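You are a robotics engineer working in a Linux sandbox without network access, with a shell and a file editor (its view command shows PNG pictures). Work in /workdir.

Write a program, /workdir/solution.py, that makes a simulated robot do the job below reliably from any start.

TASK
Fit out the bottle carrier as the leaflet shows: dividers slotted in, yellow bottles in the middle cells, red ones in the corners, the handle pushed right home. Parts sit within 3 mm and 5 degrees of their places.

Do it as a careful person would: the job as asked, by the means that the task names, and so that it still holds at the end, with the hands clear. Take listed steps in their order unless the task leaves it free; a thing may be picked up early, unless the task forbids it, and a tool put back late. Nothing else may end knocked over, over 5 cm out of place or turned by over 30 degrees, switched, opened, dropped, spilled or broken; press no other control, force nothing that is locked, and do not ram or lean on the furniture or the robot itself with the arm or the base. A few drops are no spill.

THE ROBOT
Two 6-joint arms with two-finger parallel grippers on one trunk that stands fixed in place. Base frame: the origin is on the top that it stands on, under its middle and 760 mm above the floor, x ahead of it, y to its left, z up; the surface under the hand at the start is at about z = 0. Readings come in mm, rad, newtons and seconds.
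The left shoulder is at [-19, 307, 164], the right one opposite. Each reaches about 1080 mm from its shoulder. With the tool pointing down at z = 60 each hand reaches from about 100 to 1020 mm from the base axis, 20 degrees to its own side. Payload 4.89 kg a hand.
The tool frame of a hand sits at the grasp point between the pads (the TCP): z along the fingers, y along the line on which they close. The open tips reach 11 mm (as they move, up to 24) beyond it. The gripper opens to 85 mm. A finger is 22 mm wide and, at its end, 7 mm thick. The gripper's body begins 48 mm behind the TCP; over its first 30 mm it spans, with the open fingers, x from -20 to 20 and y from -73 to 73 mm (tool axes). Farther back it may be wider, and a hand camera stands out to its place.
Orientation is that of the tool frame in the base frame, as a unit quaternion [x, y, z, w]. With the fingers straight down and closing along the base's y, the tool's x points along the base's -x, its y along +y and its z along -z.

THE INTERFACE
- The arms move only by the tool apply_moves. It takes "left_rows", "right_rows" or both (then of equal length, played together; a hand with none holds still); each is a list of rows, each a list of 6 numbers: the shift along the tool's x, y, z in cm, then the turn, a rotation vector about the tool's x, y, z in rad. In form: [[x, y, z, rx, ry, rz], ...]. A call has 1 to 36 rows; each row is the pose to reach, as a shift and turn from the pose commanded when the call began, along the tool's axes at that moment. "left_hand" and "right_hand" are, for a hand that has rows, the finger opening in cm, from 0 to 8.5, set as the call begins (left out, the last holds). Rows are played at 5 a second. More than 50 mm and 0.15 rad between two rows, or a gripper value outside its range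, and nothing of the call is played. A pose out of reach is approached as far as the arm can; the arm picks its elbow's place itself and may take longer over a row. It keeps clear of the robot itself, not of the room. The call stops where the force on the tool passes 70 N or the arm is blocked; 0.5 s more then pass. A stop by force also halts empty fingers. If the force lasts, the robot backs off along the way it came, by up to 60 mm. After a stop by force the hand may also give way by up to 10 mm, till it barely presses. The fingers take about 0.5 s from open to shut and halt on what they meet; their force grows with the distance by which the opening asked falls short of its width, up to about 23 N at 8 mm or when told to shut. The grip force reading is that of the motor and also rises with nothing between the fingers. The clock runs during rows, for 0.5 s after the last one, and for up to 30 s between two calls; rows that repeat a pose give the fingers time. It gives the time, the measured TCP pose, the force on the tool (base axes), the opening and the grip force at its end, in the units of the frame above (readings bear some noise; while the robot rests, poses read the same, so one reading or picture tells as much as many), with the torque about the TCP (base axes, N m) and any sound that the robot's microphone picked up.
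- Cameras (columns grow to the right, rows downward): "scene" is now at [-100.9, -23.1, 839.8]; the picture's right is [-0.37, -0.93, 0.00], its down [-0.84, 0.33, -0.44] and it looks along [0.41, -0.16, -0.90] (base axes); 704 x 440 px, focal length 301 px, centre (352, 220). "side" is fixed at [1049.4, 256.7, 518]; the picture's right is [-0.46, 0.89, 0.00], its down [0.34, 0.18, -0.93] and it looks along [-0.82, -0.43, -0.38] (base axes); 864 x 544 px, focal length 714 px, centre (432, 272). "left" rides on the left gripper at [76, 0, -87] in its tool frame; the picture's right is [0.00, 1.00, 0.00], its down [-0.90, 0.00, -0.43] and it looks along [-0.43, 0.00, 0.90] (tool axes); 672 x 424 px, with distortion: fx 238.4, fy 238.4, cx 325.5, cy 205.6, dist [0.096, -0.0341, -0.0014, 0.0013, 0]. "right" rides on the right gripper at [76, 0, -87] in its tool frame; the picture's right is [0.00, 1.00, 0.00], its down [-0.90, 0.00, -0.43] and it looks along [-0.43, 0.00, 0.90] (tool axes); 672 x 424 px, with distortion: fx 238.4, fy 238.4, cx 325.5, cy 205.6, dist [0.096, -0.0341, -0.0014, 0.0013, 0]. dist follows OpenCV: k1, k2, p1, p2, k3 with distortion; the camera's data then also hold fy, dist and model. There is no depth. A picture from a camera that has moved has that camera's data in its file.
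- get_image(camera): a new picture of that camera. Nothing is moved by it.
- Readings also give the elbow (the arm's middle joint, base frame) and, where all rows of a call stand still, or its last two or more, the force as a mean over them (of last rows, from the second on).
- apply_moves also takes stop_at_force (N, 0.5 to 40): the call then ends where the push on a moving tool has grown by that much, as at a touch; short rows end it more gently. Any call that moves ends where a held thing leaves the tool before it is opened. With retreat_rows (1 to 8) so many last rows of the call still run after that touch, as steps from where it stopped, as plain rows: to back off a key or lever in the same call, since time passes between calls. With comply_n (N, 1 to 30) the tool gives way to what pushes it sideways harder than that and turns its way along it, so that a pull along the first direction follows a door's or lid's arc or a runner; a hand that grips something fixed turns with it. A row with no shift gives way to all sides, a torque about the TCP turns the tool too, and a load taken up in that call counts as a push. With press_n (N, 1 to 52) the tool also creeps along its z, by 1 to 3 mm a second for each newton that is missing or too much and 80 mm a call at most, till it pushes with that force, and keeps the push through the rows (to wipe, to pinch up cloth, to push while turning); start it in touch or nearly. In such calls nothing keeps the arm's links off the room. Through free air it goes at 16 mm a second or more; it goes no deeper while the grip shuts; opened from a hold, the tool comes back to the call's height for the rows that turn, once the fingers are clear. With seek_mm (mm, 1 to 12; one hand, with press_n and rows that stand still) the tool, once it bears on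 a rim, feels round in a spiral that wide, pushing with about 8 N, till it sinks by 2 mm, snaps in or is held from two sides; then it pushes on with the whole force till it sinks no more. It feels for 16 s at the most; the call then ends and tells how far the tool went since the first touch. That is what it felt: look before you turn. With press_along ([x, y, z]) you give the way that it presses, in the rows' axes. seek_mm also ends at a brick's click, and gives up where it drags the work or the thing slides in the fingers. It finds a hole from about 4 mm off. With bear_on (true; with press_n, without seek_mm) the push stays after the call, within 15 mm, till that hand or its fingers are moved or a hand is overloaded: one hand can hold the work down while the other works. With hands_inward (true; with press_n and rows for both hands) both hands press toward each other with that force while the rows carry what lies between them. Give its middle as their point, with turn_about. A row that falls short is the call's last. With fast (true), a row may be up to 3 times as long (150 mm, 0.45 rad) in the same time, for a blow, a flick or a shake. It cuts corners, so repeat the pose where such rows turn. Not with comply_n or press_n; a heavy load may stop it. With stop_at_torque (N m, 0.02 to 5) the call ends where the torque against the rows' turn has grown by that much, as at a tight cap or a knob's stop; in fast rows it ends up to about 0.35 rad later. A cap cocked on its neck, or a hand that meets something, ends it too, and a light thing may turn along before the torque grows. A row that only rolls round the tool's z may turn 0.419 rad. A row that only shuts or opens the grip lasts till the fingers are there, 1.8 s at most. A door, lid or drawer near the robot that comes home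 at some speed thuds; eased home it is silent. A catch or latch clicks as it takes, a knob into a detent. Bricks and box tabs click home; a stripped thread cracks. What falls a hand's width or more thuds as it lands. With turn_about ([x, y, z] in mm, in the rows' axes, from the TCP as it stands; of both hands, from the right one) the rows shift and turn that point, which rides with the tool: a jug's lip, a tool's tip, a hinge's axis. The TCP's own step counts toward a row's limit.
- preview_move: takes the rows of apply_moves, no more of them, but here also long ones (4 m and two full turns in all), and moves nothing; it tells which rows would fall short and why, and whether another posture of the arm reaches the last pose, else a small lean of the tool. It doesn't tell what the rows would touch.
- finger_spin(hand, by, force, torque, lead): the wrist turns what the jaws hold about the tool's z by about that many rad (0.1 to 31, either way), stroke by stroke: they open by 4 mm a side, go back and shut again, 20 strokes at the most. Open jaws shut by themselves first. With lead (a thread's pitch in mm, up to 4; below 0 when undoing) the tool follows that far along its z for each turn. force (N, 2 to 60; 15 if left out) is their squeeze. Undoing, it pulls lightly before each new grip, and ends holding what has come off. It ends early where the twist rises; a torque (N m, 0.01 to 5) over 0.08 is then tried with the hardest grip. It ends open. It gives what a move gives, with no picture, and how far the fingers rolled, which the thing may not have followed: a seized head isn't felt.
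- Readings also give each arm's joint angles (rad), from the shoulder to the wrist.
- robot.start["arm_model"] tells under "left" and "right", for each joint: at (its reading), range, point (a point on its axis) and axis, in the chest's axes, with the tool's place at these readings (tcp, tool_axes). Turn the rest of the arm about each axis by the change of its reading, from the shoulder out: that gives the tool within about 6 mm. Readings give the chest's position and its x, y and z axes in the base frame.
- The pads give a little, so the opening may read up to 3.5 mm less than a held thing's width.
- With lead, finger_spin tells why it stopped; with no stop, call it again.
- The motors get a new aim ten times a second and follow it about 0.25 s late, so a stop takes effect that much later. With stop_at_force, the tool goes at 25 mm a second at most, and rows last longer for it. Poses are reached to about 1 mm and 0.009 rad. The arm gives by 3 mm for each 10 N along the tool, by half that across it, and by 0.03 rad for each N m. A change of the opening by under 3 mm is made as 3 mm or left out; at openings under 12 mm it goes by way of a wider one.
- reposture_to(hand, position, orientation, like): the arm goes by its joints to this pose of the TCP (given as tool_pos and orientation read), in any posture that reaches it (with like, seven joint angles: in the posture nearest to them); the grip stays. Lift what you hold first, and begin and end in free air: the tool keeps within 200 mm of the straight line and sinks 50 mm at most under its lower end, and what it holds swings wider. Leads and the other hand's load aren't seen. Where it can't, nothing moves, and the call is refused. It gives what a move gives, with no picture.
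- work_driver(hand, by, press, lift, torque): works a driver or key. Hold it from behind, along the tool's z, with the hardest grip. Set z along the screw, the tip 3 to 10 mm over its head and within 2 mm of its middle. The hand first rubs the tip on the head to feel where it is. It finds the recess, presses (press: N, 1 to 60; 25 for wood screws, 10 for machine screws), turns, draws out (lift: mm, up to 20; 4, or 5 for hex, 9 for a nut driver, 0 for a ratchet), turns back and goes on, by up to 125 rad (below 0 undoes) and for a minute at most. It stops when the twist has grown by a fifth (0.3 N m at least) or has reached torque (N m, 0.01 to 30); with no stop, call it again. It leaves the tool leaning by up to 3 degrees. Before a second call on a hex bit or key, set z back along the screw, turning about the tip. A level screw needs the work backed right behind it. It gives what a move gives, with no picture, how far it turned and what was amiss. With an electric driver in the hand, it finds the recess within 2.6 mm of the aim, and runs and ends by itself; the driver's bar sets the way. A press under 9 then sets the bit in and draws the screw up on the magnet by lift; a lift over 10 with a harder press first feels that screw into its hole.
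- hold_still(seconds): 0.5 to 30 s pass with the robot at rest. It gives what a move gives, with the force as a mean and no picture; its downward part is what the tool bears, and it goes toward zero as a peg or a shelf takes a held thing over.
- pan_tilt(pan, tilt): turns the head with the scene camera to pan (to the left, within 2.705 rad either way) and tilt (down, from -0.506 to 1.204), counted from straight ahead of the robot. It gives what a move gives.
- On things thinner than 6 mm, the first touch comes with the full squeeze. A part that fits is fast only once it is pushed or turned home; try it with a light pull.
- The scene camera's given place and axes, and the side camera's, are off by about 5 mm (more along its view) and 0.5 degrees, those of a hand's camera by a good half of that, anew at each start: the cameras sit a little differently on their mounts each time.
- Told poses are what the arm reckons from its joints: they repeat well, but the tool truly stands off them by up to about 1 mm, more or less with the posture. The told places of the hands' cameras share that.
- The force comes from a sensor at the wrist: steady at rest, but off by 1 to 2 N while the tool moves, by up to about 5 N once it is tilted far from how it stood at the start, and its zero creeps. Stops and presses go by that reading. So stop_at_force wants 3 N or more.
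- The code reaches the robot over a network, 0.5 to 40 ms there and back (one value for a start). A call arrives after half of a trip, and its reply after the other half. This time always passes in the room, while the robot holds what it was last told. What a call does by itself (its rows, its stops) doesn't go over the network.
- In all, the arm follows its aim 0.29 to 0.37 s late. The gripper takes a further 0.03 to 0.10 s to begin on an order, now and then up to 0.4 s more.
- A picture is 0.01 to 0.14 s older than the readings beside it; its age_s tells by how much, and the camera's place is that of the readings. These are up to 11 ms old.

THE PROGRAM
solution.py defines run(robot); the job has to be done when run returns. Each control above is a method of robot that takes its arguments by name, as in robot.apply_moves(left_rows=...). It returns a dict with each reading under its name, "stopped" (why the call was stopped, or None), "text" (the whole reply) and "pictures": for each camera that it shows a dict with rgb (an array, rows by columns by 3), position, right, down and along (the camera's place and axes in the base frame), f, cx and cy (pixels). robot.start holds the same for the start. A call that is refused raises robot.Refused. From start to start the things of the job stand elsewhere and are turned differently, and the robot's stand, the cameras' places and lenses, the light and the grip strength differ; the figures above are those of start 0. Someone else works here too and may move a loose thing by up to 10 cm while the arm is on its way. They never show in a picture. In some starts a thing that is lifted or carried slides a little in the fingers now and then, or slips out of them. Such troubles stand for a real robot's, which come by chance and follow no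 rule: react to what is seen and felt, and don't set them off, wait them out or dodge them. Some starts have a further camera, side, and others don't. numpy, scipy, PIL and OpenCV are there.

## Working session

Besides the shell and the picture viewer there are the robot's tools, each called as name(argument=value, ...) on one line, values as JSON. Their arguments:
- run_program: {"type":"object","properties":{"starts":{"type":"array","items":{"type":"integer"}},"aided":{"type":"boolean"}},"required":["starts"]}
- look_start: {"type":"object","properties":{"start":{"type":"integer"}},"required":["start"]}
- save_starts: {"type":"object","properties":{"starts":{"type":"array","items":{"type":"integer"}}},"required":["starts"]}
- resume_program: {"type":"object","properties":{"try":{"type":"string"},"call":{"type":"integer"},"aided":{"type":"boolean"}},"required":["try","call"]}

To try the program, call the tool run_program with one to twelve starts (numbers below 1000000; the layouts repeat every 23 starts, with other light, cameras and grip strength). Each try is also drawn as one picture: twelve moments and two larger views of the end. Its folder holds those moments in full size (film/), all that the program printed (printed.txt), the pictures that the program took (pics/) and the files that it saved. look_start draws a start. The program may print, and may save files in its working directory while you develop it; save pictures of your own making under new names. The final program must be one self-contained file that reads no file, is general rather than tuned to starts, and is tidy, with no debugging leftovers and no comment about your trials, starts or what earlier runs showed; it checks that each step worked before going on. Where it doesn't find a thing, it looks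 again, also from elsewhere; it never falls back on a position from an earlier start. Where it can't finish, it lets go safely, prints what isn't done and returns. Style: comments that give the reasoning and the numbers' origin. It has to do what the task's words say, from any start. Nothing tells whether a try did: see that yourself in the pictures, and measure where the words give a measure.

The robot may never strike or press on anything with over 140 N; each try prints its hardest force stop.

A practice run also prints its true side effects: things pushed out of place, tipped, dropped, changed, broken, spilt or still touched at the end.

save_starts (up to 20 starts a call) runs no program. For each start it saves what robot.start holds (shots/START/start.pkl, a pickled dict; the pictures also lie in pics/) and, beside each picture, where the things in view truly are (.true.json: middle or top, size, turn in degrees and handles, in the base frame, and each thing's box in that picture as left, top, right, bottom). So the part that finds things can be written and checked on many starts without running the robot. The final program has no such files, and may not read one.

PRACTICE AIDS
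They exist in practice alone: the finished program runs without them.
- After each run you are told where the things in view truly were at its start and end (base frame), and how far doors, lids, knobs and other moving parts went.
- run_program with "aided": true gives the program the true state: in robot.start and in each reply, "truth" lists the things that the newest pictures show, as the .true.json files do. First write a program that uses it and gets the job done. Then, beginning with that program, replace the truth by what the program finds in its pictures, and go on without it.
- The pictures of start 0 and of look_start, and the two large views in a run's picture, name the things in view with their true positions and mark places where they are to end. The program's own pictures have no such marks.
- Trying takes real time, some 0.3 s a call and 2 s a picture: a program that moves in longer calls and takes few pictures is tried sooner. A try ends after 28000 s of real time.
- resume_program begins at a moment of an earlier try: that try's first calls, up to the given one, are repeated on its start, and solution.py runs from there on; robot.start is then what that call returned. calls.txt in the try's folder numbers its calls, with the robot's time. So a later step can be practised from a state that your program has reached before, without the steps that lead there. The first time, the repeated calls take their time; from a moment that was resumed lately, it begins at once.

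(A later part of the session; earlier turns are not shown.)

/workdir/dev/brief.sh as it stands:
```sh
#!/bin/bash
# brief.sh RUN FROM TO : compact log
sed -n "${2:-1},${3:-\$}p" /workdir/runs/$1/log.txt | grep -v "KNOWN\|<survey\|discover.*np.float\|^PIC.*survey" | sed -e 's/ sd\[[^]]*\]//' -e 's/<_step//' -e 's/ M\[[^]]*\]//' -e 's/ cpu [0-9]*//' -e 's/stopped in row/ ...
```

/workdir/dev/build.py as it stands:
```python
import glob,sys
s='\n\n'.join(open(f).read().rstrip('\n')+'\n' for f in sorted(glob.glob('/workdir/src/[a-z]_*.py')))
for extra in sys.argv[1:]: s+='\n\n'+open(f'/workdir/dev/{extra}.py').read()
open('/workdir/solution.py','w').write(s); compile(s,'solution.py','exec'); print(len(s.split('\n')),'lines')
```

```bash
cd /workdir/dev && rm -rf ../src_v3 && cp -r ../src ../src_v3 && (timeout 550 python fakerun.py 0 1 2 3 4 5 6 7 8 9 10 11 > /tmp/f1.txt 2>&1 &) ; timeout 550 python fakerun.py 12 13 14 15 16 17 18 19 20 21 22 > /tmp/f2.txt 2>&1; sleep 20; cut -c1-250 /tmp/f1.txt /tmp/f2.txt; python build.py tail
```

```text
0 t 558 calls 155 cpu 11 lL8/15 sL5/25 sL6/25 sL6/25 bR11/20 bR12/0 bR12/0 bR12/0 bR10/20 bR10/10 hL6/8 hL12/0 The carrier is fitted out. | 
1 t 557 calls 155 cpu 10 lL7/15 sL6/25 sL5/25 sL6/25 bR11/10 bR12/0 bR12/0 bR12/0 bR9/20 bR11/10 hL6/13 hL12/0 The carrier is fitted out. | 
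2 t 557 calls 155 cpu 10 lL8/15 sL6/25 sL5/25 sL6/25 bR11/20 bR12/0 bR12/0 bR12/0 bR9/20 bR10/20 hL6/8 hL12/0 The carrier is fitted out. | 
3 t 557 calls 155 cpu 10 lL8/15 sL6/25 sL5/25 sL6/25 bR10/20 bR12/0 bR12/0 bR12/0 bR9/20 bR10/20 hL6/8 hL12/0 The carrier is fitted out. | 
4 t 561 calls 156 cpu 12 lL8/15 sL6/25 sL5/25 sL6/25 bR10/30 bR11/10 bR12/0 bR12/0 bR9/20 bR10/20 hL7/0 hL12/0 The carrier is fitted out. | 
5 t 558 calls 155 cpu 9 lL8/15 sL6/25 sL5/25 sL6/25 bL9/30 bR11/0 bR12/0 bR12/0 bR9/20 bR10/20 hL6/8 hL12/0 The carrier is fitted out. | 
6 t 598 calls 166 cpu 12 lL8/15 sL5/25 sL6/25 sL6/25 bR10/20 bR12/0 bR12/0 bR11/20 bR11/10 bR0/37 bR12/0 hL6/8 hL12/0 The carrier is fitted out. | 
7 t 555 calls 154 cpu 9 lL8/15 sL5/25 sL6/25 sL6/25 bR11/20 bR12/0 bR12/0 bR12/0 bR9/20 bR10/20 hL6/0 hL12/0 The carrier is fitted out. | 
8 t 552 calls 155 cpu 9 lL7/15 sL5/25 sL6/25 sL5/25 bR12/0 bR12/0 bR12/0 bR12/0 bR12/0 bR8/30 hL6/13 hL12/0 The carrier is fitted out. | 
9 t 550 calls 155 cpu 9 lL7/15 sL5/25 sL6/25 sL6/25 bR12/0 bR12/0 bR12/0 bR12/0 bR10/10 bR12/0 hL9/10 hL12/0 The carrier is fitted out. | 
10 t 558 calls 155 cpu 9 lL8/15 sL6/25 sL5/25 sL6/25 bR11/20 bR12/0 bR12/0 bR12/0 bR9/20 bR10/20 hL6/8 hL12/0 The carrier is fitted out. | 
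11 t 551 calls 155 cpu 8 lL7/15 sL6/25 sL5/25 sL6/25 bR12/0 bR12/0 bR12/0 bR12/0 bR12/0 bR10/20 hL9/0 hL12/0 The carrier is fitted out. | 
12 t 552 calls 155 cpu 10 lL7/15 sL5/25 sL6/25 sL5/25 bR12/0 bR12/0 bR12/0 bR12/0 bR10/10 bR12/0 hL7/0 hL12/0 The carrier is fitted out. | 
13 t 555 calls 155 cpu 11 lL8/15 sL5/25 sL6/25 sL6/25 bR11/20 bR12/0 bR12/0 bR12/0 bR9/20 bR10/20 hL6/8 hL12/0 The carrier is fitted out. | 
14 t 554 calls 155 cpu 9 lL7/15 sL5/25 sL6/25 sL6/25 bR12/0 bR12/0 bR12/0 bR12/0 bR12/0 bR9/20 hL6/13 hL12/0 The carrier is fitted out. | 
15 t 582 calls 166 cpu 14 lL7/15 sL5/25 sL6/25 sL6/25 bR12/10 bR12/0 bR12/0 bR10/20 bR12/0 bR10/30 bL12/0 hL7/10 hL12/0 The carrier is fitted out. | 
16 t 549 calls 155 cpu 9 lL8/15 sL6/25 sL5/25 sL6/25 bR12/10 bR12/0 bR12/0 bR12/0 bR12/0 bR10/20 hL8/10 hL12/0 The carrier is fitted out. | 
17 t 564 calls 155 cpu 9 lL7/15 sL5/25 sL6/25 sL5/25 bR11/20 bR12/0 bR12/0 bR12/0 bR9/20 bR10/20 hL5/8 hL12/0 The carrier is fitted out. | 
18 t 549 calls 155 cpu 10 lL7/15 sL5/25 sL6/25 sL6/25 bR12/0 bR12/0 bR12/0 bR12/0 bR9/20 bR12/0 hL9/0 hL12/0 The carrier is fitted out. | 
19 t 562 calls 156 cpu 10 lL7/15 sL5/25 sL6/25 sL6/25 bR12/0 bR12/0 bR12/0 bR12/0 bR12/0 bR10/20 hL9/0 hL12/0 The carrier is fitted out. | 
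20 t 569 calls 157 cpu 10 lL8/15 sL5/25 sL6/25 sL6/25 bR10/20 bR12/0 bR12/0 bR12/0 bR9/20 bR10/20 hL6/8 hL12/0 The carrier is fitted out. | 
21 t 560 calls 154 cpu 9 lL8/15 sL5/25 sL6/25 sL6/25 bR10/20 bR12/0 bR12/0 bR12/0 bR9/20 bR10/20 hL7/0 hL12/0 The carrier is fitted out. | 
22 t 555 calls 154 cpu 9 lL8/15 sL6/25 sL6/25 sL6/25 bR11/20 bR12/0 bR12/0 bR12/0 bR9/20 bR10/20 hL8/0 hL12/0 The carrier is fitted out. | 
1890 lines
```

run_program(starts=[52,61,67,56,57,59,60,62,63,64,65,66], aided=true)

```text
start 52: the program did not end by itself; ended at 56 s after 27 calls; force stops 0; side effects: none; picture: runs/030_start52/film.png
truly, at the start (base frame, mm): long divider middle [376.0, 159.0, 52.0], turned -92.0 degrees; short divider middle [253.0, 173.0, 60.0], turned -2.0 degrees; short divider middle [250.0, 83.0, 60.0], turned -2.0 degrees; carrier handle middle [149.0, 164.0, 31.0], turned 178.0 degrees; small red bottle middle [318.0, -409.0, 97.0], turned -107.0 degrees; small yellow bottle middle [304.0, -496.0, 97.0], turned -94.0 degrees; small red bottle middle [436.0, -365.0, 28.0], turned -162.0 degrees; small red bottle middle [223.0, -498.0, 97.0], turned -107.0 degrees; small yellow bottle middle [224.0, -321.0, 97.0], turned -90.0 degrees; small red bottle middle [224.0, -409.0, 97.0], turned -73.0 degrees; bottle board middle [270.0, -409.0, 7.0], turned -90.0 degrees; bottle carrier middle [225.0, -117.0, 110.0], turned -90.0 degrees; glass middle [606.0, 121.0, 45.0], turned 166.0 degrees; water carafe middle [610.0, 228.0, 105.0], turned 180.0 degrees; bottle carrier leaflet middle [561.0, -445.0, 133.0], turned -89.0 degrees
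truly, at the end (base frame, mm): long divider middle [376.0, 159.0, 52.0], turned -92.0 degrees; short divider middle [253.0, 173.0, 60.0], turned -2.0 degrees; short divider middle [250.0, 83.0, 60.0], turned -2.0 degrees; carrier handle middle [149.0, 164.0, 31.0], turned 178.0 degrees; small red bottle middle [318.0, -409.0, 97.0], turned -107.0 degrees; small yellow bottle middle [304.0, -496.0, 97.0], turned -94.0 degrees; small red bottle middle [436.0, -365.0, 28.0], turned -162.0 degrees; small red bottle middle [223.0, -498.0, 97.0], turned -107.0 degrees; small yellow bottle middle [224.0, -321.0, 97.0], turned -90.0 degrees; small red bottle middle [224.0, -409.0, 97.0], turned -73.0 degrees; divider board middle [271.0, 162.0, 19.0], turned -92.0 degrees; water carafe middle [610.0, 228.0, 105.0], turned 180.0 degrees; glass middle [606.0, 121.0, 45.0], turned 166.0 degrees; orange middle [520.0, 413.0, 38.0], turned -177.0 degrees; fruit bowl middle [555.0, 403.0, 36.0], turned -180.0 degrees; bottle carrier middle [225.0, -117.0, 110.0], turned -90.0 degrees

start 61: the program ran to its end; ended at 1284 s after 556 calls; force stops 0; side effects: none; picture: runs/030_start61/film.png
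truly, at the start (base frame, mm): long divider middle [393.0, 201.0, 52.0], turned -90.0 degrees; short divider middle [270.0, 211.0, 60.0], turned 0.0 degrees; short divider middle [270.0, 121.0, 60.0], turned 0.0 degrees; carrier handle middle [166.0, 199.0, 31.0], turned -180.0 degrees; small red bottle middle [317.0, -337.0, 97.0], turned -107.0 degrees; small yellow bottle middle [317.0, -424.0, 97.0], turned -90.0 degrees; small red bottle middle [364.0, -137.0, 28.0], turned 139.0 degrees; small red bottle middle [234.0, -454.0, 97.0], turned -159.0 degrees; small yellow bottle middle [223.0, -249.0, 97.0], turned -90.0 degrees; small red bottle middle [223.0, -337.0, 97.0], turned -73.0 degrees; bottle board middle [270.0, -337.0, 7.0], turned -90.0 degrees; bottle carrier middle [224.0, -66.0, 110.0], turned -90.0 degrees; glass middle [609.0, 157.0, 45.0], turned -172.0 degrees; bottle carrier leaflet middle [548.0, -391.0, 133.0], turned -90.0 degrees; water carafe middle [610.0, 278.0, 105.0], turned 180.0 degrees
truly, at the end (base frame, mm): long divider middle [225.0, -66.0, 46.0], turned -90.0 degrees; short divider middle [225.0, -33.0, 54.0], turned 0.0 degrees; short divider middle [225.0, -99.0, 54.0], turned 0.0 degrees; carrier handle middle [224.0, -69.0, 199.0], turned 180.0 degrees; small red bottle middle [190.0, -130.0, 91.0], turned -63.0 degrees; small yellow bottle middle [193.0, -65.0, 91.0], turned -31.0 degrees; small red bottle middle [258.0, -1.0, 91.0], turned -105.0 degrees; small red bottle middle [258.0, -131.0, 91.0], turned -129.0 degrees; small yellow bottle middle [257.0, -67.0, 91.0], turned -74.0 degrees; small red bottle middle [191.0, 1.0, 91.0], turned -13.0 degrees; bottle carrier leaflet middle [548.0, -391.0, 133.0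], turned -90.0 degrees; bottle board middle [270.0, -337.0, 7.0], turned -90.0 degrees
The handle: it did not go into its opening. Looking again.
The handle: it is not in its place. Looking again.
The handle: it was not found. Looking again.
The handle: it was not found. Looking again.
The handle: it was not found. Looking again.
The handle: it was not found. Looking again.
The handle: it was not found. Looking again.
The handle: it was not found. Looking again.
Stopped: the handle could not be put in.
Not done: handle.

start 67: the program did not end by itself; ended at 56 s after 27 calls; force stops 0; side effects: none; picture: runs/030_start67/film.png
truly, at the start (base frame, mm): long divider middle [372.0, 178.0, 52.0], turned -80.0 degrees; short divider middle [249.0, 167.0, 60.0], turned 10.0 degrees; short divider middle [264.0, 78.0, 60.0], turned 10.0 degrees; carrier handle middle [149.0, 138.0, 31.0], turned -170.0 degrees; small red bottle middle [306.0, -403.0, 97.0], turned -110.0 degrees; small yellow bottle middle [320.0, -496.0, 97.0], turned 143.0 degrees; small red bottle middle [328.0, -295.0, 97.0], turned -175.0 degrees; small red bottle middle [208.0, -487.0, 97.0], turned -110.0 degrees; small yellow bottle middle [217.0, -311.0, 97.0], turned -93.0 degrees; small red bottle middle [213.0, -399.0, 97.0], turned -76.0 degrees; bottle carrier middle [225.0, -117.0, 110.0], turned -90.0 degrees; bottle board middle [260.0, -401.0, 7.0], turned -93.0 degrees; glass middle [585.0, 80.0, 45.0], turned 159.0 degrees; bottle carrier leaflet middle [547.0, -463.0, 133.0], turned -88.0 degrees; divider board middle [268.0, 160.0, 19.0], turned -80.0 degrees; water carafe middle [610.0, 228.0, 105.0], turned 180.0 degrees
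truly, at the end (base frame, mm): long divider middle [372.0, 178.0, 52.0], turned -80.0 degrees; short divider middle [249.0, 167.0, 60.0], turned 10.0 degrees; short divider middle [264.0, 78.0, 60.0], turned 10.0 degrees; carrier handle middle [149.0, 138.0, 31.0], turned -170.0 degrees; small red bottle middle [306.0, -403.0, 97.0], turned -110.0 degrees; small yellow bottle middle [320.0, -496.0, 97.0], turned 143.0 degrees; small red bottle middle [328.0, -295.0, 97.0], turned -175.0 degrees; small red bottle middle [208.0, -487.0, 97.0], turned -110.0 degrees; small yellow bottle middle [217.0, -311.0, 97.0], turned -93.0 degrees; small red bottle middle [213.0, -399.0, 97.0], turned -76.0 degrees; divider board middle [268.0, 160.0, 19.0], turned -80.0 degrees; water carafe middle [610.0, 228.0, 105.0], turned 180.0 degrees; glass middle [585.0, 80.0, 45.0], turned 159.0 degrees; orange middle [520.0, 413.0, 38.0], turned -178.0 degrees; fruit bowl middle [555.0, 403.0, 36.0], turned 180.0 degrees; bottle carrier middle [225.0, -117.0, 110.0], turned -90.0 degrees

start 56: the program ran to its end; ended at 1215 s after 537 calls; force stops 0; side effects: none; picture: runs/030_start56/film.png
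truly, at the start (base frame, mm): long divider middle [375.0, 175.0, 52.0], turned -88.0 degrees; short divider middle [251.0, 181.0, 60.0], turned 2.0 degrees; short divider middle [254.0, 91.0, 60.0], turned 2.0 degrees; carrier handle middle [148.0, 167.0, 31.0], turned -178.0 degrees; small red bottle middle [317.0, -387.0, 97.0], turned -107.0 degrees; small yellow bottle middle [317.0, -475.0, 97.0], turned -90.0 degrees; small red bottle middle [317.0, -300.0, 97.0], turned -74.0 degrees; small red bottle middle [223.0, -475.0, 97.0], turned -107.0 degrees; small yellow bottle middle [223.0, -299.0, 97.0], turned -90.0 degrees; small red bottle middle [223.0, -387.0, 97.0], turned -73.0 degrees; glass middle [592.0, 77.0, 45.0], turned -169.0 degrees; bottle board middle [270.0, -387.0, 7.0], turned -90.0 degrees; water carafe middle [610.0, 228.0, 105.0], turned -180.0 degrees; bottle carrier leaflet middle [556.0, -490.0, 133.0], turned -91.0 degrees; bottle carrier middle [225.0, -117.0, 110.0], turned -90.0 degrees
truly, at the end (base frame, mm): long divider middle [225.0, -117.0, 46.0], turned -90.0 degrees; short divider middle [226.0, -84.0, 54.0], turned 0.0 degrees; short divider middle [225.0, -150.0, 54.0], turned 0.0 degrees; carrier handle middle [225.0, -120.0, 199.0], turned -180.0 degrees; small red bottle middle [193.0, -183.0, 91.0], turned -63.0 degrees; small yellow bottle middle [191.0, -118.0, 91.0], turned -30.0 degrees; small red bottle middle [259.0, -181.0, 91.0], turned -44.0 degrees; small red bottle middle [258.0, -52.0, 91.0], turned -116.0 degrees; small yellow bottle middle [258.0, -117.0, 91.0], turned -60.0 degrees; small red bottle middle [193.0, -51.0, 91.0], turned -147.0 degrees; bottle carrier leaflet middle [556.0,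 -490.0, 133.0], turned -91.0 degrees; bottle board middle [270.0, -387.0, 7.0], turned -90.0 degrees
The handle: it is not in its place. Looking again.
The handle: it was not found. Looking again.
The handle: it was not found. Looking again.
The handle: it was not found. Looking again.
The handle: it was not found. Looking again.
The handle: it was not found. Looking again.
The handle: it was not found. Looking again.
The handle: it was not found. Looking again.
Stopped: the handle could not be put in.
Not done: handle.

start 57: the program ran to its end; ended at 1205 s after 525 calls; force stops 0; side effects: none; picture: runs/030_start57/film.png
truly, at the start (base frame, mm): long divider middle [386.0, 267.0, 52.0], turned -88.0 degrees; short divider middle [263.0, 273.0, 60.0], turned 2.0 degrees; short divider middle [266.0, 183.0, 60.0], turned 2.0 degrees; carrier handle middle [160.0, 258.0, 31.0], turned -178.0 degrees; small red bottle middle [312.0, -304.0, 97.0], turned -104.0 degrees; small yellow bottle middle [309.0, -394.0, 97.0], turned -91.0 degrees; small red bottle middle [313.0, -218.0, 97.0], turned -74.0 degrees; small red bottle middle [215.0, -392.0, 97.0], turned -108.0 degrees; small yellow bottle middle [219.0, -216.0, 97.0], turned -91.0 degrees; small red bottle middle [217.0, -304.0, 97.0], turned -74.0 degrees; bottle carrier leaflet middle [545.0, -388.0, 133.0], turned -92.0 degrees; glass middle [568.0, 191.0, 45.0], turned 155.0 degrees; water carafe middle [610.0, 328.0, 105.0], turned 180.0 degrees; bottle board middle [264.0, -305.0, 7.0], turned -91.0 degrees
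truly, at the end (base frame, mm): long divider middle [225.0, -17.0, 46.0], turned -90.0 degrees; short divider middle [225.0, 16.0, 54.0], turned 0.0 degrees; short divider middle [225.0, -50.0, 54.0], turned 0.0 degrees; carrier handle middle [225.0, -20.0, 199.0], turned -180.0 degrees; small red bottle middle [258.0, -82.0, 91.0], turned -59.0 degrees; small yellow bottle middle [192.0, -16.0, 91.0], turned -31.0 degrees; small red bottle middle [192.0, -82.0, 91.0], turned -60.0 degrees; small red bottle middle [259.0, 49.0, 91.0], turned 177.0 degrees; small yellow bottle middle [258.0, -18.0, 91.0], turned -76.0 degrees; small red bottle middle [191.0, 48.0, 91.0], turned -14.0 degrees; bottle carrier leaflet middle [545.0, -388.0, 133.0], turned -92.0 degrees; bottle board middle [264.0, -305.0, 7.0], turned -91.0 degrees
The handle: it is not in its place. Looking again.
The handle: it was not found. Looking again.
The handle: it was not found. Looking again.
The handle: it was not found. Looking again.
The handle: it was not found. Looking again.
The handle: it was not found. Looking again.
The handle: it was not found. Looking again.
The handle: it was not found. Looking again.
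Stopped: the handle could not be put in.
Not done: handle.

start 59: the program ran to its end; ended at 1025 s after 408 calls; force stops 0; side effects: none; picture: runs/030_start59/film.png
truly, at the start (base frame, mm): long divider middle [389.0, 157.0, 52.0], turned -91.0 degrees; short divider middle [267.0, 169.0, 60.0], turned -1.0 degrees; short divider middle [265.0, 79.0, 60.0], turned -1.0 degrees; carrier handle middle [163.0, 160.0, 31.0], turned 179.0 degrees; small red bottle middle [314.0, -401.0, 97.0], turned -104.0 degrees; small yellow bottle middle [344.0, -498.0, 97.0], turned -45.0 degrees; small red bottle middle [326.0, -294.0, 97.0], turned -93.0 degrees; small red bottle middle [224.0, -495.0, 97.0], turned -104.0 degrees; small yellow bottle middle [215.0, -319.0, 97.0], turned -87.0 degrees; small red bottle middle [220.0, -407.0, 97.0], turned -70.0 degrees; bottle board middle [267.0, -404.0, 7.0], turned -87.0 degrees; bottle carrier leaflet middle [550.0, -411.0, 133.0], turned -89.0 degrees; bottle carrier middle [225.0, -117.0, 110.0], turned -90.0 degrees; glass middle [599.0, 85.0, 45.0], turned 149.0 degrees; water carafe middle [610.0, 228.0, 105.0], turned 180.0 degrees
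truly, at the end (base frame, mm): long divider middle [223.0, -97.0, 46.0], turned -89.0 degrees; short divider middle [222.0, -64.0, 54.0], turned -179.0 degrees; short divider middle [224.0, -130.0, 54.0], turned 1.0 degrees; carrier handle middle [223.0, -100.0, 199.0], turned -179.0 degrees; small red bottle middle [259.0, -160.0, 91.0], turned -58.0 degrees; small yellow bottle middle [189.0, -98.0, 91.0], turned 16.0 degrees; small red bottle middle [194.0, -161.0, 91.0], turned -76.0 degrees; small red bottle middle [188.0, -32.0, 91.0], turned 168.0 degrees; small yellow bottle middle [255.0, -96.0, 91.0], turned -41.0 degrees; small red bottle middle [255.0, -30.0, 91.0], turned -127.0 degrees
The short divider: it slipped from the fingers. Looking again.
The short divider: the fingers did not close on it. Looking again.
The handle: it is not in its place. Looking again.
The carrier is fitted out.

start 60: the program did not end by itself; ended at 57 s after 27 calls; force stops 0; side effects: none; picture: runs/030_start60/film.png
truly, at the start (base frame, mm): long divider middle [388.0, 242.0, 52.0], turned -92.0 degrees; short divider middle [266.0, 255.0, 60.0], turned -2.0 degrees; short divider middle [263.0, 165.0, 60.0], turned -2.0 degrees; carrier handle middle [162.0, 247.0, 31.0], turned 178.0 degrees; small red bottle middle [317.0, -287.0, 97.0], turned -107.0 degrees; small yellow bottle middle [290.0, -371.0, 97.0], turned -5.0 degrees; small red bottle middle [317.0, -199.0, 97.0], turned -73.0 degrees; small red bottle middle [216.0, -407.0, 97.0], turned -93.0 degrees; small yellow bottle middle [223.0, -199.0, 97.0], turned -90.0 degrees; small red bottle middle [223.0, -287.0, 97.0], turned -73.0 degrees; bottle carrier leaflet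 middle [549.0, -364.0, 133.0], turned -92.0 degrees; glass middle [558.0, 168.0, 45.0], turned 151.0 degrees; water carafe middle [610.0, 328.0, 105.0], turned 180.0 degrees; divider board middle [283.0, 245.0, 19.0], turned -92.0 degrees
truly, at the end (base frame, mm): long divider middle [388.0, 242.0, 52.0], turned -92.0 degrees; short divider middle [266.0, 255.0, 60.0], turned -2.0 degrees; short divider middle [263.0, 165.0, 60.0], turned -2.0 degrees; carrier handle middle [162.0, 247.0, 31.0], turned 178.0 degrees; small red bottle middle [317.0, -287.0, 97.0], turned -107.0 degrees; small yellow bottle middle [290.0, -371.0, 97.0], turned -5.0 degrees; small red bottle middle [317.0, -199.0, 97.0], turned -73.0 degrees; small red bottle middle [216.0, -407.0, 97.0], turned -93.0 degrees; small yellow bottle middle [223.0, -199.0, 97.0], turned -90.0 degrees; small red bottle middle [223.0, -287.0, 97.0], turned -73.0 degrees; divider board middle [283.0, 245.0, 19.0], turned -92.0 degrees; water carafe middle [610.0, 328.0, 105.0], turned 180.0 degrees; glass middle [558.0, 168.0, 45.0], turned 151.0 degrees; orange middle [520.0, 513.0, 38.0], turned -177.0 degrees; fruit bowl middle [555.0, 503.0, 36.0], turned -180.0 degrees; bottle carrier middle [225.0, -17.0, 110.0], turned -90.0 degrees

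start 62: the program ran to its end; ended at 1191 s after 528 calls; force stops 0; side effects: none; picture: runs/030_start62/film.png
truly, at the start (base frame, mm): long divider middle [384.0, 194.0, 52.0], turned -89.0 degrees; short divider middle [261.0, 201.0, 60.0], turned 1.0 degrees; short divider middle [263.0, 111.0, 60.0], turned 1.0 degrees; carrier handle middle [157.0, 187.0, 31.0], turned -179.0 degrees; small red bottle middle [317.0, -336.0, 97.0], turned -106.0 degrees; small yellow bottle middle [317.0, -425.0, 97.0], turned -90.0 degrees; small red bottle middle [317.0, -249.0, 97.0], turned -71.0 degrees; small red bottle middle [222.0, -425.0, 97.0], turned -106.0 degrees; small yellow bottle middle [223.0, -249.0, 97.0], turned -90.0 degrees; small red bottle middle [223.0, -337.0, 97.0], turned -73.0 degrees; bottle board middle [270.0, -337.0, 7.0], turned -90.0 degrees; bottle carrier middle [225.0, -67.0, 110.0], turned -90.0 degrees; glass middle [603.0, 142.0, 45.0], turned 171.0 degrees; bottle carrier leaflet middle [549.0, -396.0, 133.0], turned -88.0 degrees; water carafe middle [610.0, 278.0, 105.0], turned -180.0 degrees
truly, at the end (base frame, mm): long divider middle [225.0, -67.0, 46.0], turned -90.0 degrees; short divider middle [226.0, -34.0, 54.0], turned 0.0 degrees; short divider middle [226.0, -100.0, 54.0], turned 0.0 degrees; carrier handle middle [225.0, -70.0, 199.0], turned -180.0 degrees; small red bottle middle [259.0, -132.0, 91.0], turned -61.0 degrees; small yellow bottle middle [192.0, -68.0, 91.0], turned -30.0 degrees; small red bottle middle [192.0, -131.0, 91.0], turned -56.0 degrees; small red bottle middle [259.0, -2.0, 91.0], turned -152.0 degrees; small yellow bottle middle [259.0, -67.0,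 91.0], turned -75.0 degrees; small red bottle middle [192.0, -2.0, 91.0], turned -13.0 degrees; bottle carrier leaflet middle [549.0, -396.0, 133.0], turned -88.0 degrees; bottle board middle [270.0, -337.0, 7.0], turned -90.0 degrees
The handle: it is not in its place. Looking again.
The handle: it was not found. Looking again.
The handle: it was not found. Looking again.
The handle: it was not found. Looking again.
The handle: it was not found. Looking again.
The handle: it was not found. Looking again.
The handle: it was not found. Looking again.
The handle: it was not found. Looking again.
Stopped: the handle could not be put in.
Not done: handle.

start 63: the program ran to its end; ended at 1188 s after 525 calls; force stops 0; side effects: none; picture: runs/030_start63/film.png
truly, at the start (base frame, mm): long divider middle [388.0, 161.0, 52.0], turned -93.0 degrees; short divider middle [266.0, 177.0, 60.0], turned -3.0 degrees; short divider middle [262.0, 87.0, 60.0], turned -3.0 degrees; carrier handle middle [162.0, 170.0, 31.0], turned 177.0 degrees; small red bottle middle [319.0, -402.0, 97.0], turned -104.0 degrees; small yellow bottle middle [323.0, -490.0, 97.0], turned -87.0 degrees; small red bottle middle [302.0, -310.0, 97.0], turned -86.0 degrees; small red bottle middle [229.0, -495.0, 97.0], turned -104.0 degrees; small yellow bottle middle [221.0, -319.0, 97.0], turned -87.0 degrees; small red bottle middle [225.0, -407.0, 97.0], turned -70.0 degrees; glass middle [572.0, 88.0, 45.0], turned -174.0 degrees; bottle board middle [272.0, -404.0, 7.0], turned -87.0 degrees; bottle carrier leaflet middle [550.0, -422.0, 133.0], turned -91.0 degrees; water carafe middle [610.0, 228.0, 105.0], turned 180.0 degrees; bottle carrier middle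 [225.0, -117.0, 110.0], turned -90.0 degrees
truly, at the end (base frame, mm): long divider middle [225.0, -117.0, 46.0], turned -90.0 degrees; short divider middle [225.0, -84.0, 54.0], turned 0.0 degrees; short divider middle [225.0, -150.0, 54.0], turned 0.0 degrees; carrier handle middle [224.0, -120.0, 199.0], turned 180.0 degrees; small red bottle middle [192.0, -183.0, 91.0], turned -60.0 degrees; small yellow bottle middle [192.0, -117.0, 91.0], turned -28.0 degrees; small red bottle middle [258.0, -182.0, 91.0], turned -56.0 degrees; small red bottle middle [191.0, -51.0, 91.0], turned -179.0 degrees; small yellow bottle middle [257.0, -117.0, 91.0], turned -42.0 degrees; small red bottle middle [257.0, -51.0, 91.0], turned -112.0 degrees; bottle carrier leaflet middle [550.0, -422.0, 133.0], turned -91.0 degrees; bottle board middle [272.0, -405.0, 7.0], turned -87.0 degrees
The handle: it is not in its place. Looking again.
The handle: it was not found. Looking again.
The handle: it was not found. Looking again.
The handle: it was not found. Looking again.
The handle: it was not found. Looking again.
The handle: it was not found. Looking again.
The handle: it was not found. Looking again.
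The handle: it was not found. Looking again.
Stopped: the handle could not be put in.
Not done: handle.

start 64: the program ran to its end; ended at 1289 s after 588 calls; force stops 0; side effects: none; picture: runs/030_start64/film.png
truly, at the start (base frame, mm): long divider middle [398.0, 238.0, 52.0], turned -93.0 degrees; short divider middle [275.0, 253.0, 60.0], turned -3.0 degrees; short divider middle [271.0, 163.0, 60.0], turned -3.0 degrees; carrier handle middle [171.0, 247.0, 31.0], turned 177.0 degrees; small red bottle middle [315.0, -292.0, 97.0], turned -106.0 degrees; small yellow bottle middle [316.0, -380.0, 97.0], turned -90.0 degrees; small red bottle middle [298.0, -198.0, 97.0], turned -95.0 degrees; small red bottle middle [222.0, -381.0, 97.0], turned -107.0 degrees; small yellow bottle middle [221.0, -205.0, 97.0], turned -90.0 degrees; small red bottle middle [221.0, -293.0, 97.0], turned -73.0 degrees; bottle carrier leaflet middle [555.0, -374.0, 133.0], turned -89.0 degrees; glass middle [581.0, 210.0, 45.0], turned -178.0 degrees; water carafe middle [610.0, 328.0, 105.0], turned 180.0 degrees; bottle board middle [268.0, -292.0, 7.0], turned -90.0 degrees; divider board middle [293.0, 242.0, 19.0], turned -93.0 degrees; bottle carrier middle [225.0, -17.0, 110.0], turned -90.0 degrees
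truly, at the end (base frame, mm): long divider middle [225.0, -10.0, 46.0], turned -90.0 degrees; short divider middle [226.0, 22.0, 54.0], turned -1.0 degrees; short divider middle [225.0, -43.0, 54.0], turned -1.0 degrees; carrier handle middle [226.0, -13.0, 199.0], turned 180.0 degrees; small red bottle middle [191.0, -74.0, 91.0], turned -63.0 degrees; small yellow bottle middle [192.0, -10.0, 91.0], turned -28.0 degrees; small red bottle middle [258.0, -75.0, 91.0], turned -82.0 degrees; small red bottle middle [194.0, 56.0, 91.0], turned 163.0 degrees; small yellow bottle middle [258.0, -10.0, 91.0], turned -75.0 degrees; small red bottle middle [259.0, 56.0, 91.0], turned -20.0 degrees; bottle carrier leaflet middle [555.0, -374.0, 133.0], turned -89.0 degrees; bottle board middle [268.0, -292.0, 7.0], turned -90.0 degrees
The red bottle: the carrier is not where it was. Looking again.
The handle: it is not in its place. Looking again.
The handle: it was not found. Looking again.
The handle: it was not found. Looking again.
The handle: it was not found. Looking again.
The handle: it was not found. Looking again.
The handle: it was not found. Looking again.
The handle: it was not found. Looking again.
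The handle: it was not found. Looking again.
Stopped: the handle could not be put in.
Not done: handle.

start 65: the program did not end by itself; ended at 56 s after 27 calls; force stops 0; side effects: none; picture: runs/030_start65/film.png
truly, at the start (base frame, mm): long divider middle [394.0, 241.0, 52.0], turned -92.0 degrees; short divider middle [272.0, 256.0, 60.0], turned -2.0 degrees; short divider middle [268.0, 166.0, 60.0], turned -2.0 degrees; carrier handle middle [168.0, 249.0, 31.0], turned 178.0 degrees; small red bottle middle [317.0, -287.0, 97.0], turned -107.0 degrees; small yellow bottle middle [317.0, -375.0, 97.0], turned -90.0 degrees; small red bottle middle [317.0, -199.0, 97.0], turned -73.0 degrees; small red bottle middle [215.0, -400.0, 97.0], turned 84.0 degrees; small yellow bottle middle [223.0, -199.0, 97.0], turned -90.0 degrees; small red bottle middle [223.0, -287.0, 97.0], turned -73.0 degrees; glass middle [581.0, 209.0, 45.0], turned 161.0 degrees; bottle carrier leaflet middle [551.0, -387.0, 133.0], turned -87.0 degrees; water carafe middle [610.0, 328.0, 105.0], turned 180.0 degrees; divider board middle [289.0, 245.0, 19.0], turned -92.0 degrees; bottle board middle [270.0, -287.0, 7.0], turned -90.0 degrees; bottle carrier middle [225.0, -17.0, 110.0], turned -90.0 degrees
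truly, at the end (base frame, mm): long divider middle [394.0, 241.0, 52.0], turned -92.0 degrees; short divider middle [272.0, 256.0, 60.0], turned -2.0 degrees; short divider middle [268.0, 166.0, 60.0], turned -2.0 degrees; carrier handle middle [168.0, 249.0, 31.0], turned 178.0 degrees; small red bottle middle [317.0, -287.0, 97.0], turned -107.0 degrees; small yellow bottle middle [317.0, -375.0, 97.0], turned -90.0 degrees; small red bottle middle [317.0, -199.0, 97.0], turned -73.0 degrees; small red bottle middle [215.0, -400.0, 97.0], turned 84.0 degrees; small yellow bottle middle [223.0, -199.0, 97.0], turned -90.0 degrees; small red bottle middle [223.0, -287.0, 97.0], turned -73.0 degrees; divider board middle [289.0, 245.0, 19.0], turned -92.0 degrees; water carafe middle [610.0, 328.0, 105.0], turned 180.0 degrees; glass middle [581.0, 209.0, 45.0], turned 161.0 degrees; orange middle [520.0, 513.0, 38.0], turned -177.0 degrees; fruit bowl middle [555.0, 503.0, 36.0], turned -180.0 degrees; bottle carrier middle [225.0, -17.0, 110.0], turned -90.0 degrees

start 66: the program ran to its end; ended at 1118 s after 487 calls; force stops 0; side effects: none; picture: runs/030_start66/film.png
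truly, at the start (base frame, mm): long divider middle [385.0, 146.0, 52.0], turned -92.0 degrees; short divider middle [263.0, 161.0, 60.0], turned -2.0 degrees; short divider middle [259.0, 71.0, 60.0], turned -2.0 degrees; carrier handle middle [159.0, 154.0, 31.0], turned 178.0 degrees; small red bottle middle [311.0, -397.0, 97.0], turned -104.0 degrees; small yellow bottle middle [315.0, -485.0, 97.0], turned -87.0 degrees; small red bottle middle [307.0, -310.0, 97.0], turned -71.0 degrees; small red bottle middle [222.0, -490.0, 97.0], turned -104.0 degrees; small yellow bottle middle [213.0, -314.0, 97.0], turned -87.0 degrees; small red bottle middle [217.0, -402.0, 97.0], turned -70.0 degrees; bottle board middle [264.0, -400.0, 7.0], turned -87.0 degrees; bottle carrier leaflet middle [546.0, -434.0, 133.0], turned -88.0 degrees; bottle carrier middle [225.0, -117.0, 110.0], turned -90.0 degrees; glass middle [574.0, 112.0, 45.0], turned -171.0 degrees; water carafe middle [610.0, 228.0, 105.0], turned 180.0 degrees
truly, at the end (base frame, mm): long divider middle [225.0, -110.0, 46.0], turned -90.0 degrees; short divider middle [225.0, -77.0, 54.0], turned 0.0 degrees; short divider middle [225.0, -143.0, 54.0], turned 0.0 degrees; carrier handle middle [225.0, -113.0, 199.0], turned 180.0 degrees; small red bottle middle [191.0, -175.0, 91.0], turned -59.0 degrees; small yellow bottle middle [192.0, -110.0, 91.0], turned -27.0 degrees; small red bottle middle [258.0, -175.0, 91.0], turned -41.0 degrees; small red bottle middle [192.0, -43.0, 91.0], turned 166.0 degrees; small yellow bottle middle [258.0, -111.0, 91.0], turned -42.0 degrees; small red bottle middle [259.0, -45.0, 91.0], turned -127.0 degrees; divider board middle [280.0, 150.0, 19.0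], turned -92.0 degrees; water carafe middle [610.0, 228.0, 105.0], turned 180.0 degrees; glass middle [574.0, 112.0, 45.0], turned -171.0 degrees; orange middle [520.0, 413.0, 38.0], turned -178.0 degrees; fruit bowl middle [555.0, 403.0, 36.0], turned 180.0 degrees; bottle carrier middle [225.0, -110.0, 110.0], turned -90.0 degrees
The handle: it is not in its place. Looking again.
The handle: it was not found. Looking again.
The handle: it was not found. Looking again.
The handle: it was not found. Looking again.
The handle: it was not found. Looking again.
The handle: it was not found. Looking again.
The handle: there is no room to take it and bring it to its place. Looking again.
The handle: there is no room to take it and bring it to its place. Looking again.
Stopped: the handle could not be put in.
Not done: handle.
```

```bash
cd /workdir/dev; free -m; cat /sys/fs/cgroup/memory.max /sys/fs/cgroup/memory.events 2>/dev/null; ls ../runs/030_start52; cat ../runs/030_start52/printed.txt; tail -5 ../runs/030_start52/log.txt | cut -c1-200; tail -3 ../runs/030_start52/calls.txt;  tail -3 ../runs/030_start67/log.txt | cut -c1-200; dmesg 2>/dev/null | tail -5
```

```text
               total        used        free      shared  buff/cache   available
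Mem:            3984         328        3704          13         151        3655
Swap:              0           0           0
001_look_down.pkl
002_calibrate.pkl
003_calibrate.pkl
004_calibrate.pkl
005_survey.pkl
006_survey.pkl
007_calibrate.pkl
008_calibrate.pkl
009_calibrate.pkl
010_survey.pkl
011_survey.pkl
calls.txt
film
film.png
log.txt
pics
printed.txt
solution.py
      fit bottle s0.69 n46 [0.2, -0.8, 0.1] sd[0.54, 0.78, 0.47]  fit
      fit bottle s0.21 n18 [-0.1, -0.1, 0.0] sd[1.06, 1.09, 0.47]  fit
      fit bottle s0.00 n0 [0.0, 0.0, 0.0] sd0.0  fit
      fit bottle s0.88 n174 [1.6, 1.3, -0.1] sd[0.45, 0.52, 0.48]  fit
      discover bottle 11 (np.float64(0.73), 754, [222.1, -498.2, 96.8])
25 54.5 s get_image
26 56.3 s apply_moves
27 56.3 s get_image
      fit bottle s0.00 n0 [0.0, 0.0, 0.0] sd0.0  fit
      fit bottle s0.84 n156 [-0.0, 1.0, -0.1] sd[0.52, 0.54, 0.48]  fit
      discover bottle 11 (np.float64(0.71), 555, [320.4, -495.2, 96.0])
```

```bash
cd /workdir/dev && W=190 ./brief.sh 030_start56 | sed -n "/STEP ('handle'/,\$p" | grep -v "f carrier\|f bottle" | head -75
```

```text
=== STEP ('handle',None) [-117.0,0.0,199.0]
CHOSE handle [149.0,167.0,31.0] 5.7 ('left',[-17.0,2.0,160.0],'lean',8.0)
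  r t582.7 n18 f p[399.9,-285.1,730.6] F[-1.4,-1.2,-0.1] w46.0 travel<park<travel 
  l t586.9 n18 f p[153.5,127.9,266.8] F[0.4,-0.1,0.2] w36.0 travel<reach<take 
PIC 072_review left review<reach<take
   f handle s0.91 n146 [0.0,-0.2,0.0,0.0] ERR[0.9,-0.2,0.2] tilt 90/90.0 fit
   f handle s0.91 n146 [0.0,-0.2,-0.0,0.0] ERR[0.9,-0.2,0.1] tilt 90/90.0 fit
   f handle s0.91 n146 [0.3,-0.2,1.0,0.1,1.3] ERR[0.9,-1.2,-0.1] tilt 90/91.3 fit
  l t595.2 n10 f8.0 p[152.8,127.4,101.8] F[0.3,0.2,0.5] w36.0 reach<take 
PIC 073_review left review<reach<take
   f handle s0.81 n126 [-0.2,0.0,0.2,0.0] ERR[1.0,-0.4,0.4] tilt 90/90.0 fit
   f handle s0.81 n126 [-0.1,-0.0,0.7,0.0] ERR[1.0,-0.8,0.3] tilt 90/90.0 fit
   f handle s0.82 n126 [-0.7,0.1,0.7,0.1,0.6] ERR[1.0,-0.9,0.9] tilt 90/90.6 fit
  l t599.0 n8 f8.0 p[153.1,127.9,47.5] F[0.1,0.2,0.0] w36.0 reach<take 
  l t600.9 n4 f p[152.9,127.8,47.6] F[-0.8,-0.1,0.3] w15.9 grip<shut<take 
  l t602.9 n7 f p[152.9,127.9,88.1] F[0.1,0.2,-0.6] w15.9 take 
  l t628.5 n29 f20.0 p[348.1,-217.4,213.8] F[0.1,0.4,-0.6] w15.6 travel<carry<arrive 
PIC 074_sight left sight<arrive
   f handle s0.65 n103 [-0.3,0.4,-0.5,-0.0,-0.4,-0.1] ERR[-0.1,-0.7,0.2] tilt 90/89.7 measure_load
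   f handle s0.65 n105 [-1.1,0.4,-0.3,-0.0,-0.2,-0.1] ERR[-0.1,-1.4,0.2] tilt 90/90.0 measure_load
  l t637.9 n11 f6 p[277.6,-397.7,214.6] F[0.1,0.5,-0.3] w15.6 leg<advance 
PIC 075_sight left sight<leg<advance
   f handle s0.65 n102 [-0.1,0.1,0.0,-0.0,0.0,0.0] ERR[-0.2,-1.0,0.3] tilt 91/90.2 measure_load
   f handle s0.67 n104 [-1.0,0.1,0.1,-0.0,0.5,0.1] ERR[-0.2,-1.7,0.6] tilt 91/90.7 measure_load
  l t641.5 n8 f6 p[228.2,-398.2,214.4] F[0.0,0.2,-0.5] w15.6 leg<advance 
PIC 076_sight left sight<leg<advance
   f handle s0.73 n104 [-0.2,-0.0,-0.2,0.0,0.3,-0.0] ERR[0.2,-0.6,0.4] tilt 91/90.4 measure_load
   f handle s0.74 n105 [-0.8,-0.0,-0.1,0.0,0.5,-0.0] ERR[0.2,-1.2,0.5] tilt 91/90.6 measure_load
  l t644.5 n7 f6 p[227.7,-362.6,214.7] F[0.1,0.3,-0.3] w15.9 leg<advance 
PIC 077_sight left sight<leg<advance
   f handle s0.70 n106 [-0.1,-0.1,0.1,0.0,0.2,-0.0] ERR[0.6,-1.2,0.6] tilt 91/90.3 measure_load
   f handle s0.75 n110 [-1.5,-0.1,1.2,0.0,0.9,0.0] ERR[0.4,-2.5,-0.1] tilt 91/90.9 measure_load
  l t650.8 n9 f6 p[227.3,-246.4,215.7] F[-0.4,-1.4,3.0] w15.9 leg<advance 
PIC 078_sight left sight<leg<advance
   f handle s0.76 n93 [-0.1,0.1,-0.1,-0.0,0.8,-0.0] ERR[0.7,-1.1,-0.1] tilt 91/90.6 measure_load
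   f handle s0.77 n96 [-0.9,0.1,0.0,-0.0,1.2,-0.0] ERR[0.7,-1.8,-0.0] tilt 91/90.9 measure_load
  l t652.6 n4 f p[227.1,-246.3,214.6] F[0.0,0.0,-0.2] w40.4 grip<release 
  l t654.4 n6 f p[227.2,-246.0,267.6] F[0.2,0.2,-0.3] w40.4 rise 
  l t658.3 n16 f p[225.6,-131.8,300.1] F[-0.3,0.2,-0.2] w40.4 travel<push_home<settle 
PIC 079_push_home left push_home<settle
  l t662.2 n16 f p[225.2,-132.3,300.0] F[-0.8,-0.5,-0.2] w40.4 travel<push_home<settle 
PIC 080_push_home left push_home<settle
   f handle s0.50 n243 [-12.1,0.6,-0.0,0.7,-0.3] ERR[-0.3,-27.7,-0.4] tilt 90/90.7 push_home
   f handle s0.64 n272 [1.6,0.6,0.2,0.0,-0.3] ERR[-0.2,-1.4,0.2] tilt 90/90.0 push_home
   f handle s0.48 n282 [19.6,0.4,0.2,0.1,-0.4] ERR[-0.0,20.6,0.3] tilt 90/90.1 push_home
   f handle s0.48 n232 [-3.0,0.5,0.1,0.2,-0.4] ERR[0.3,79.2,0.5] tilt 90/90.2 push_home
CHOSE handle [226.0,-208.0,199.0] 11.9 ('left',[-12.0,0.0,48.0],'lean',0.0)
  l t664.5 n5 f p[226.2,-135.4,281.2] F[0.1,-0.1,0.5] w32.5 travel<push_home<settle 
  l t668.1 n5 f8.0 p[226.0,-135.6,211.5] F[-0.2,0.3,0.3] w32.5 push_home<settle 
  l t669.8 n4 f p[225.9,-135.5,211.4] F[-0.5,0.0,0.3] w15.6 grip<shut<push_home 
  l t673.3 n8 f6 p[225.4,-83.7,211.0] F[-0.4,-0.8,0.3] w15.6 leg<advance<push_home 
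PIC 081_sight left sight<leg<advance
   f handle s0.67 n79 [0.1,0.6,0.5,-0.0,0.1,-0.0] ERR[0.1,-1.6,-0.2] tilt 90/89.8 measure_load
   f handle s0.71 n75 [-1.9,0.6,0.7,-0.0,0.1,-0.0] ERR[0.1,-3.6,-0.4] tilt 90/89.8 measure_load
  l t675.9 n7 f6 p[225.1,-59.1,211.7] F[-0.6,-0.4,0.2] w15.6 leg<advance<push_home 
PIC 082_sight left sight<leg<advance
   f handle s0.70 n66 [-0.3,0.1,-0.0,-0.0,-0.1,0.0] ERR[0.8,-2.3,0.2] tilt 90/90.0 measure_load
   f handle s0.74 n63 [-1.1,0.1,0.2,-0.0,-0.4,0.0] ERR[0.9,-3.1,0.3] tilt 90/89.7 measure_load
  l t678.1 n7 f12 p[225.1,-48.6,212.0] F[-0.6,-2.4,0.3] w15.6 leg<advance<push_home 
  l t679.5 n8 f8.0 p[225.1,-48.5,212.0] F[-0.6,-1.1,0.3] w15.6 leg<advance<push_home row 4: TOUCH
  l t681.1 n4 f p[225.1,-48.5,211.9] F[-0.5,-0.3,0.1] w32.5 grip<release<push_home 
  l t683.0 n6 f p[225.3,-48.6,268.1] F[-0.4,-0.2,0.0] w32.5 rise<push_home<settle 
PIC 083_shows left shows<settle
   f handle s0.87 n104 [0.3,-0.3,0.3] ERR[0.6,-1.4,0.3] tilt 90/90.0 shows
  l t687.0 n16 f p[224.5,-132.7,300.7] F[0.2,0.4,-0.3] w32.5 travel<shows<settle 
PIC 084_shows left shows<settle
   f handle s0.71 n113 [0.7,-0.5,-0.3] ERR[1.0,-0.9,-0.9] tilt 90/90.0 shows
  l t691.0 n16 f p[224.6,-133.4,300.6] F[-0.9,-0.1,0.3] w32.5 travel<shows<settle 
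PIC 085_shows left shows<settle
   f handle s0.86 n118 [0.4,1.0,1.8] ERR[0.8,0.5,0.9] tilt 90/90.0 shows
SETTLED False
>>> The handle: it is not in its place. Looking again.
  l t697.3 n18 f p[399.8,284.3,730.4] F[-0.5,-0.4,-0.1] w32.5 travel<park<look_down 
  r t707.7 n15 f p[400.3,-285.9,730.6] F[-1.2,-1.3,0.6] w46.0 travel<park<travel 
      discover handle 5 None
```

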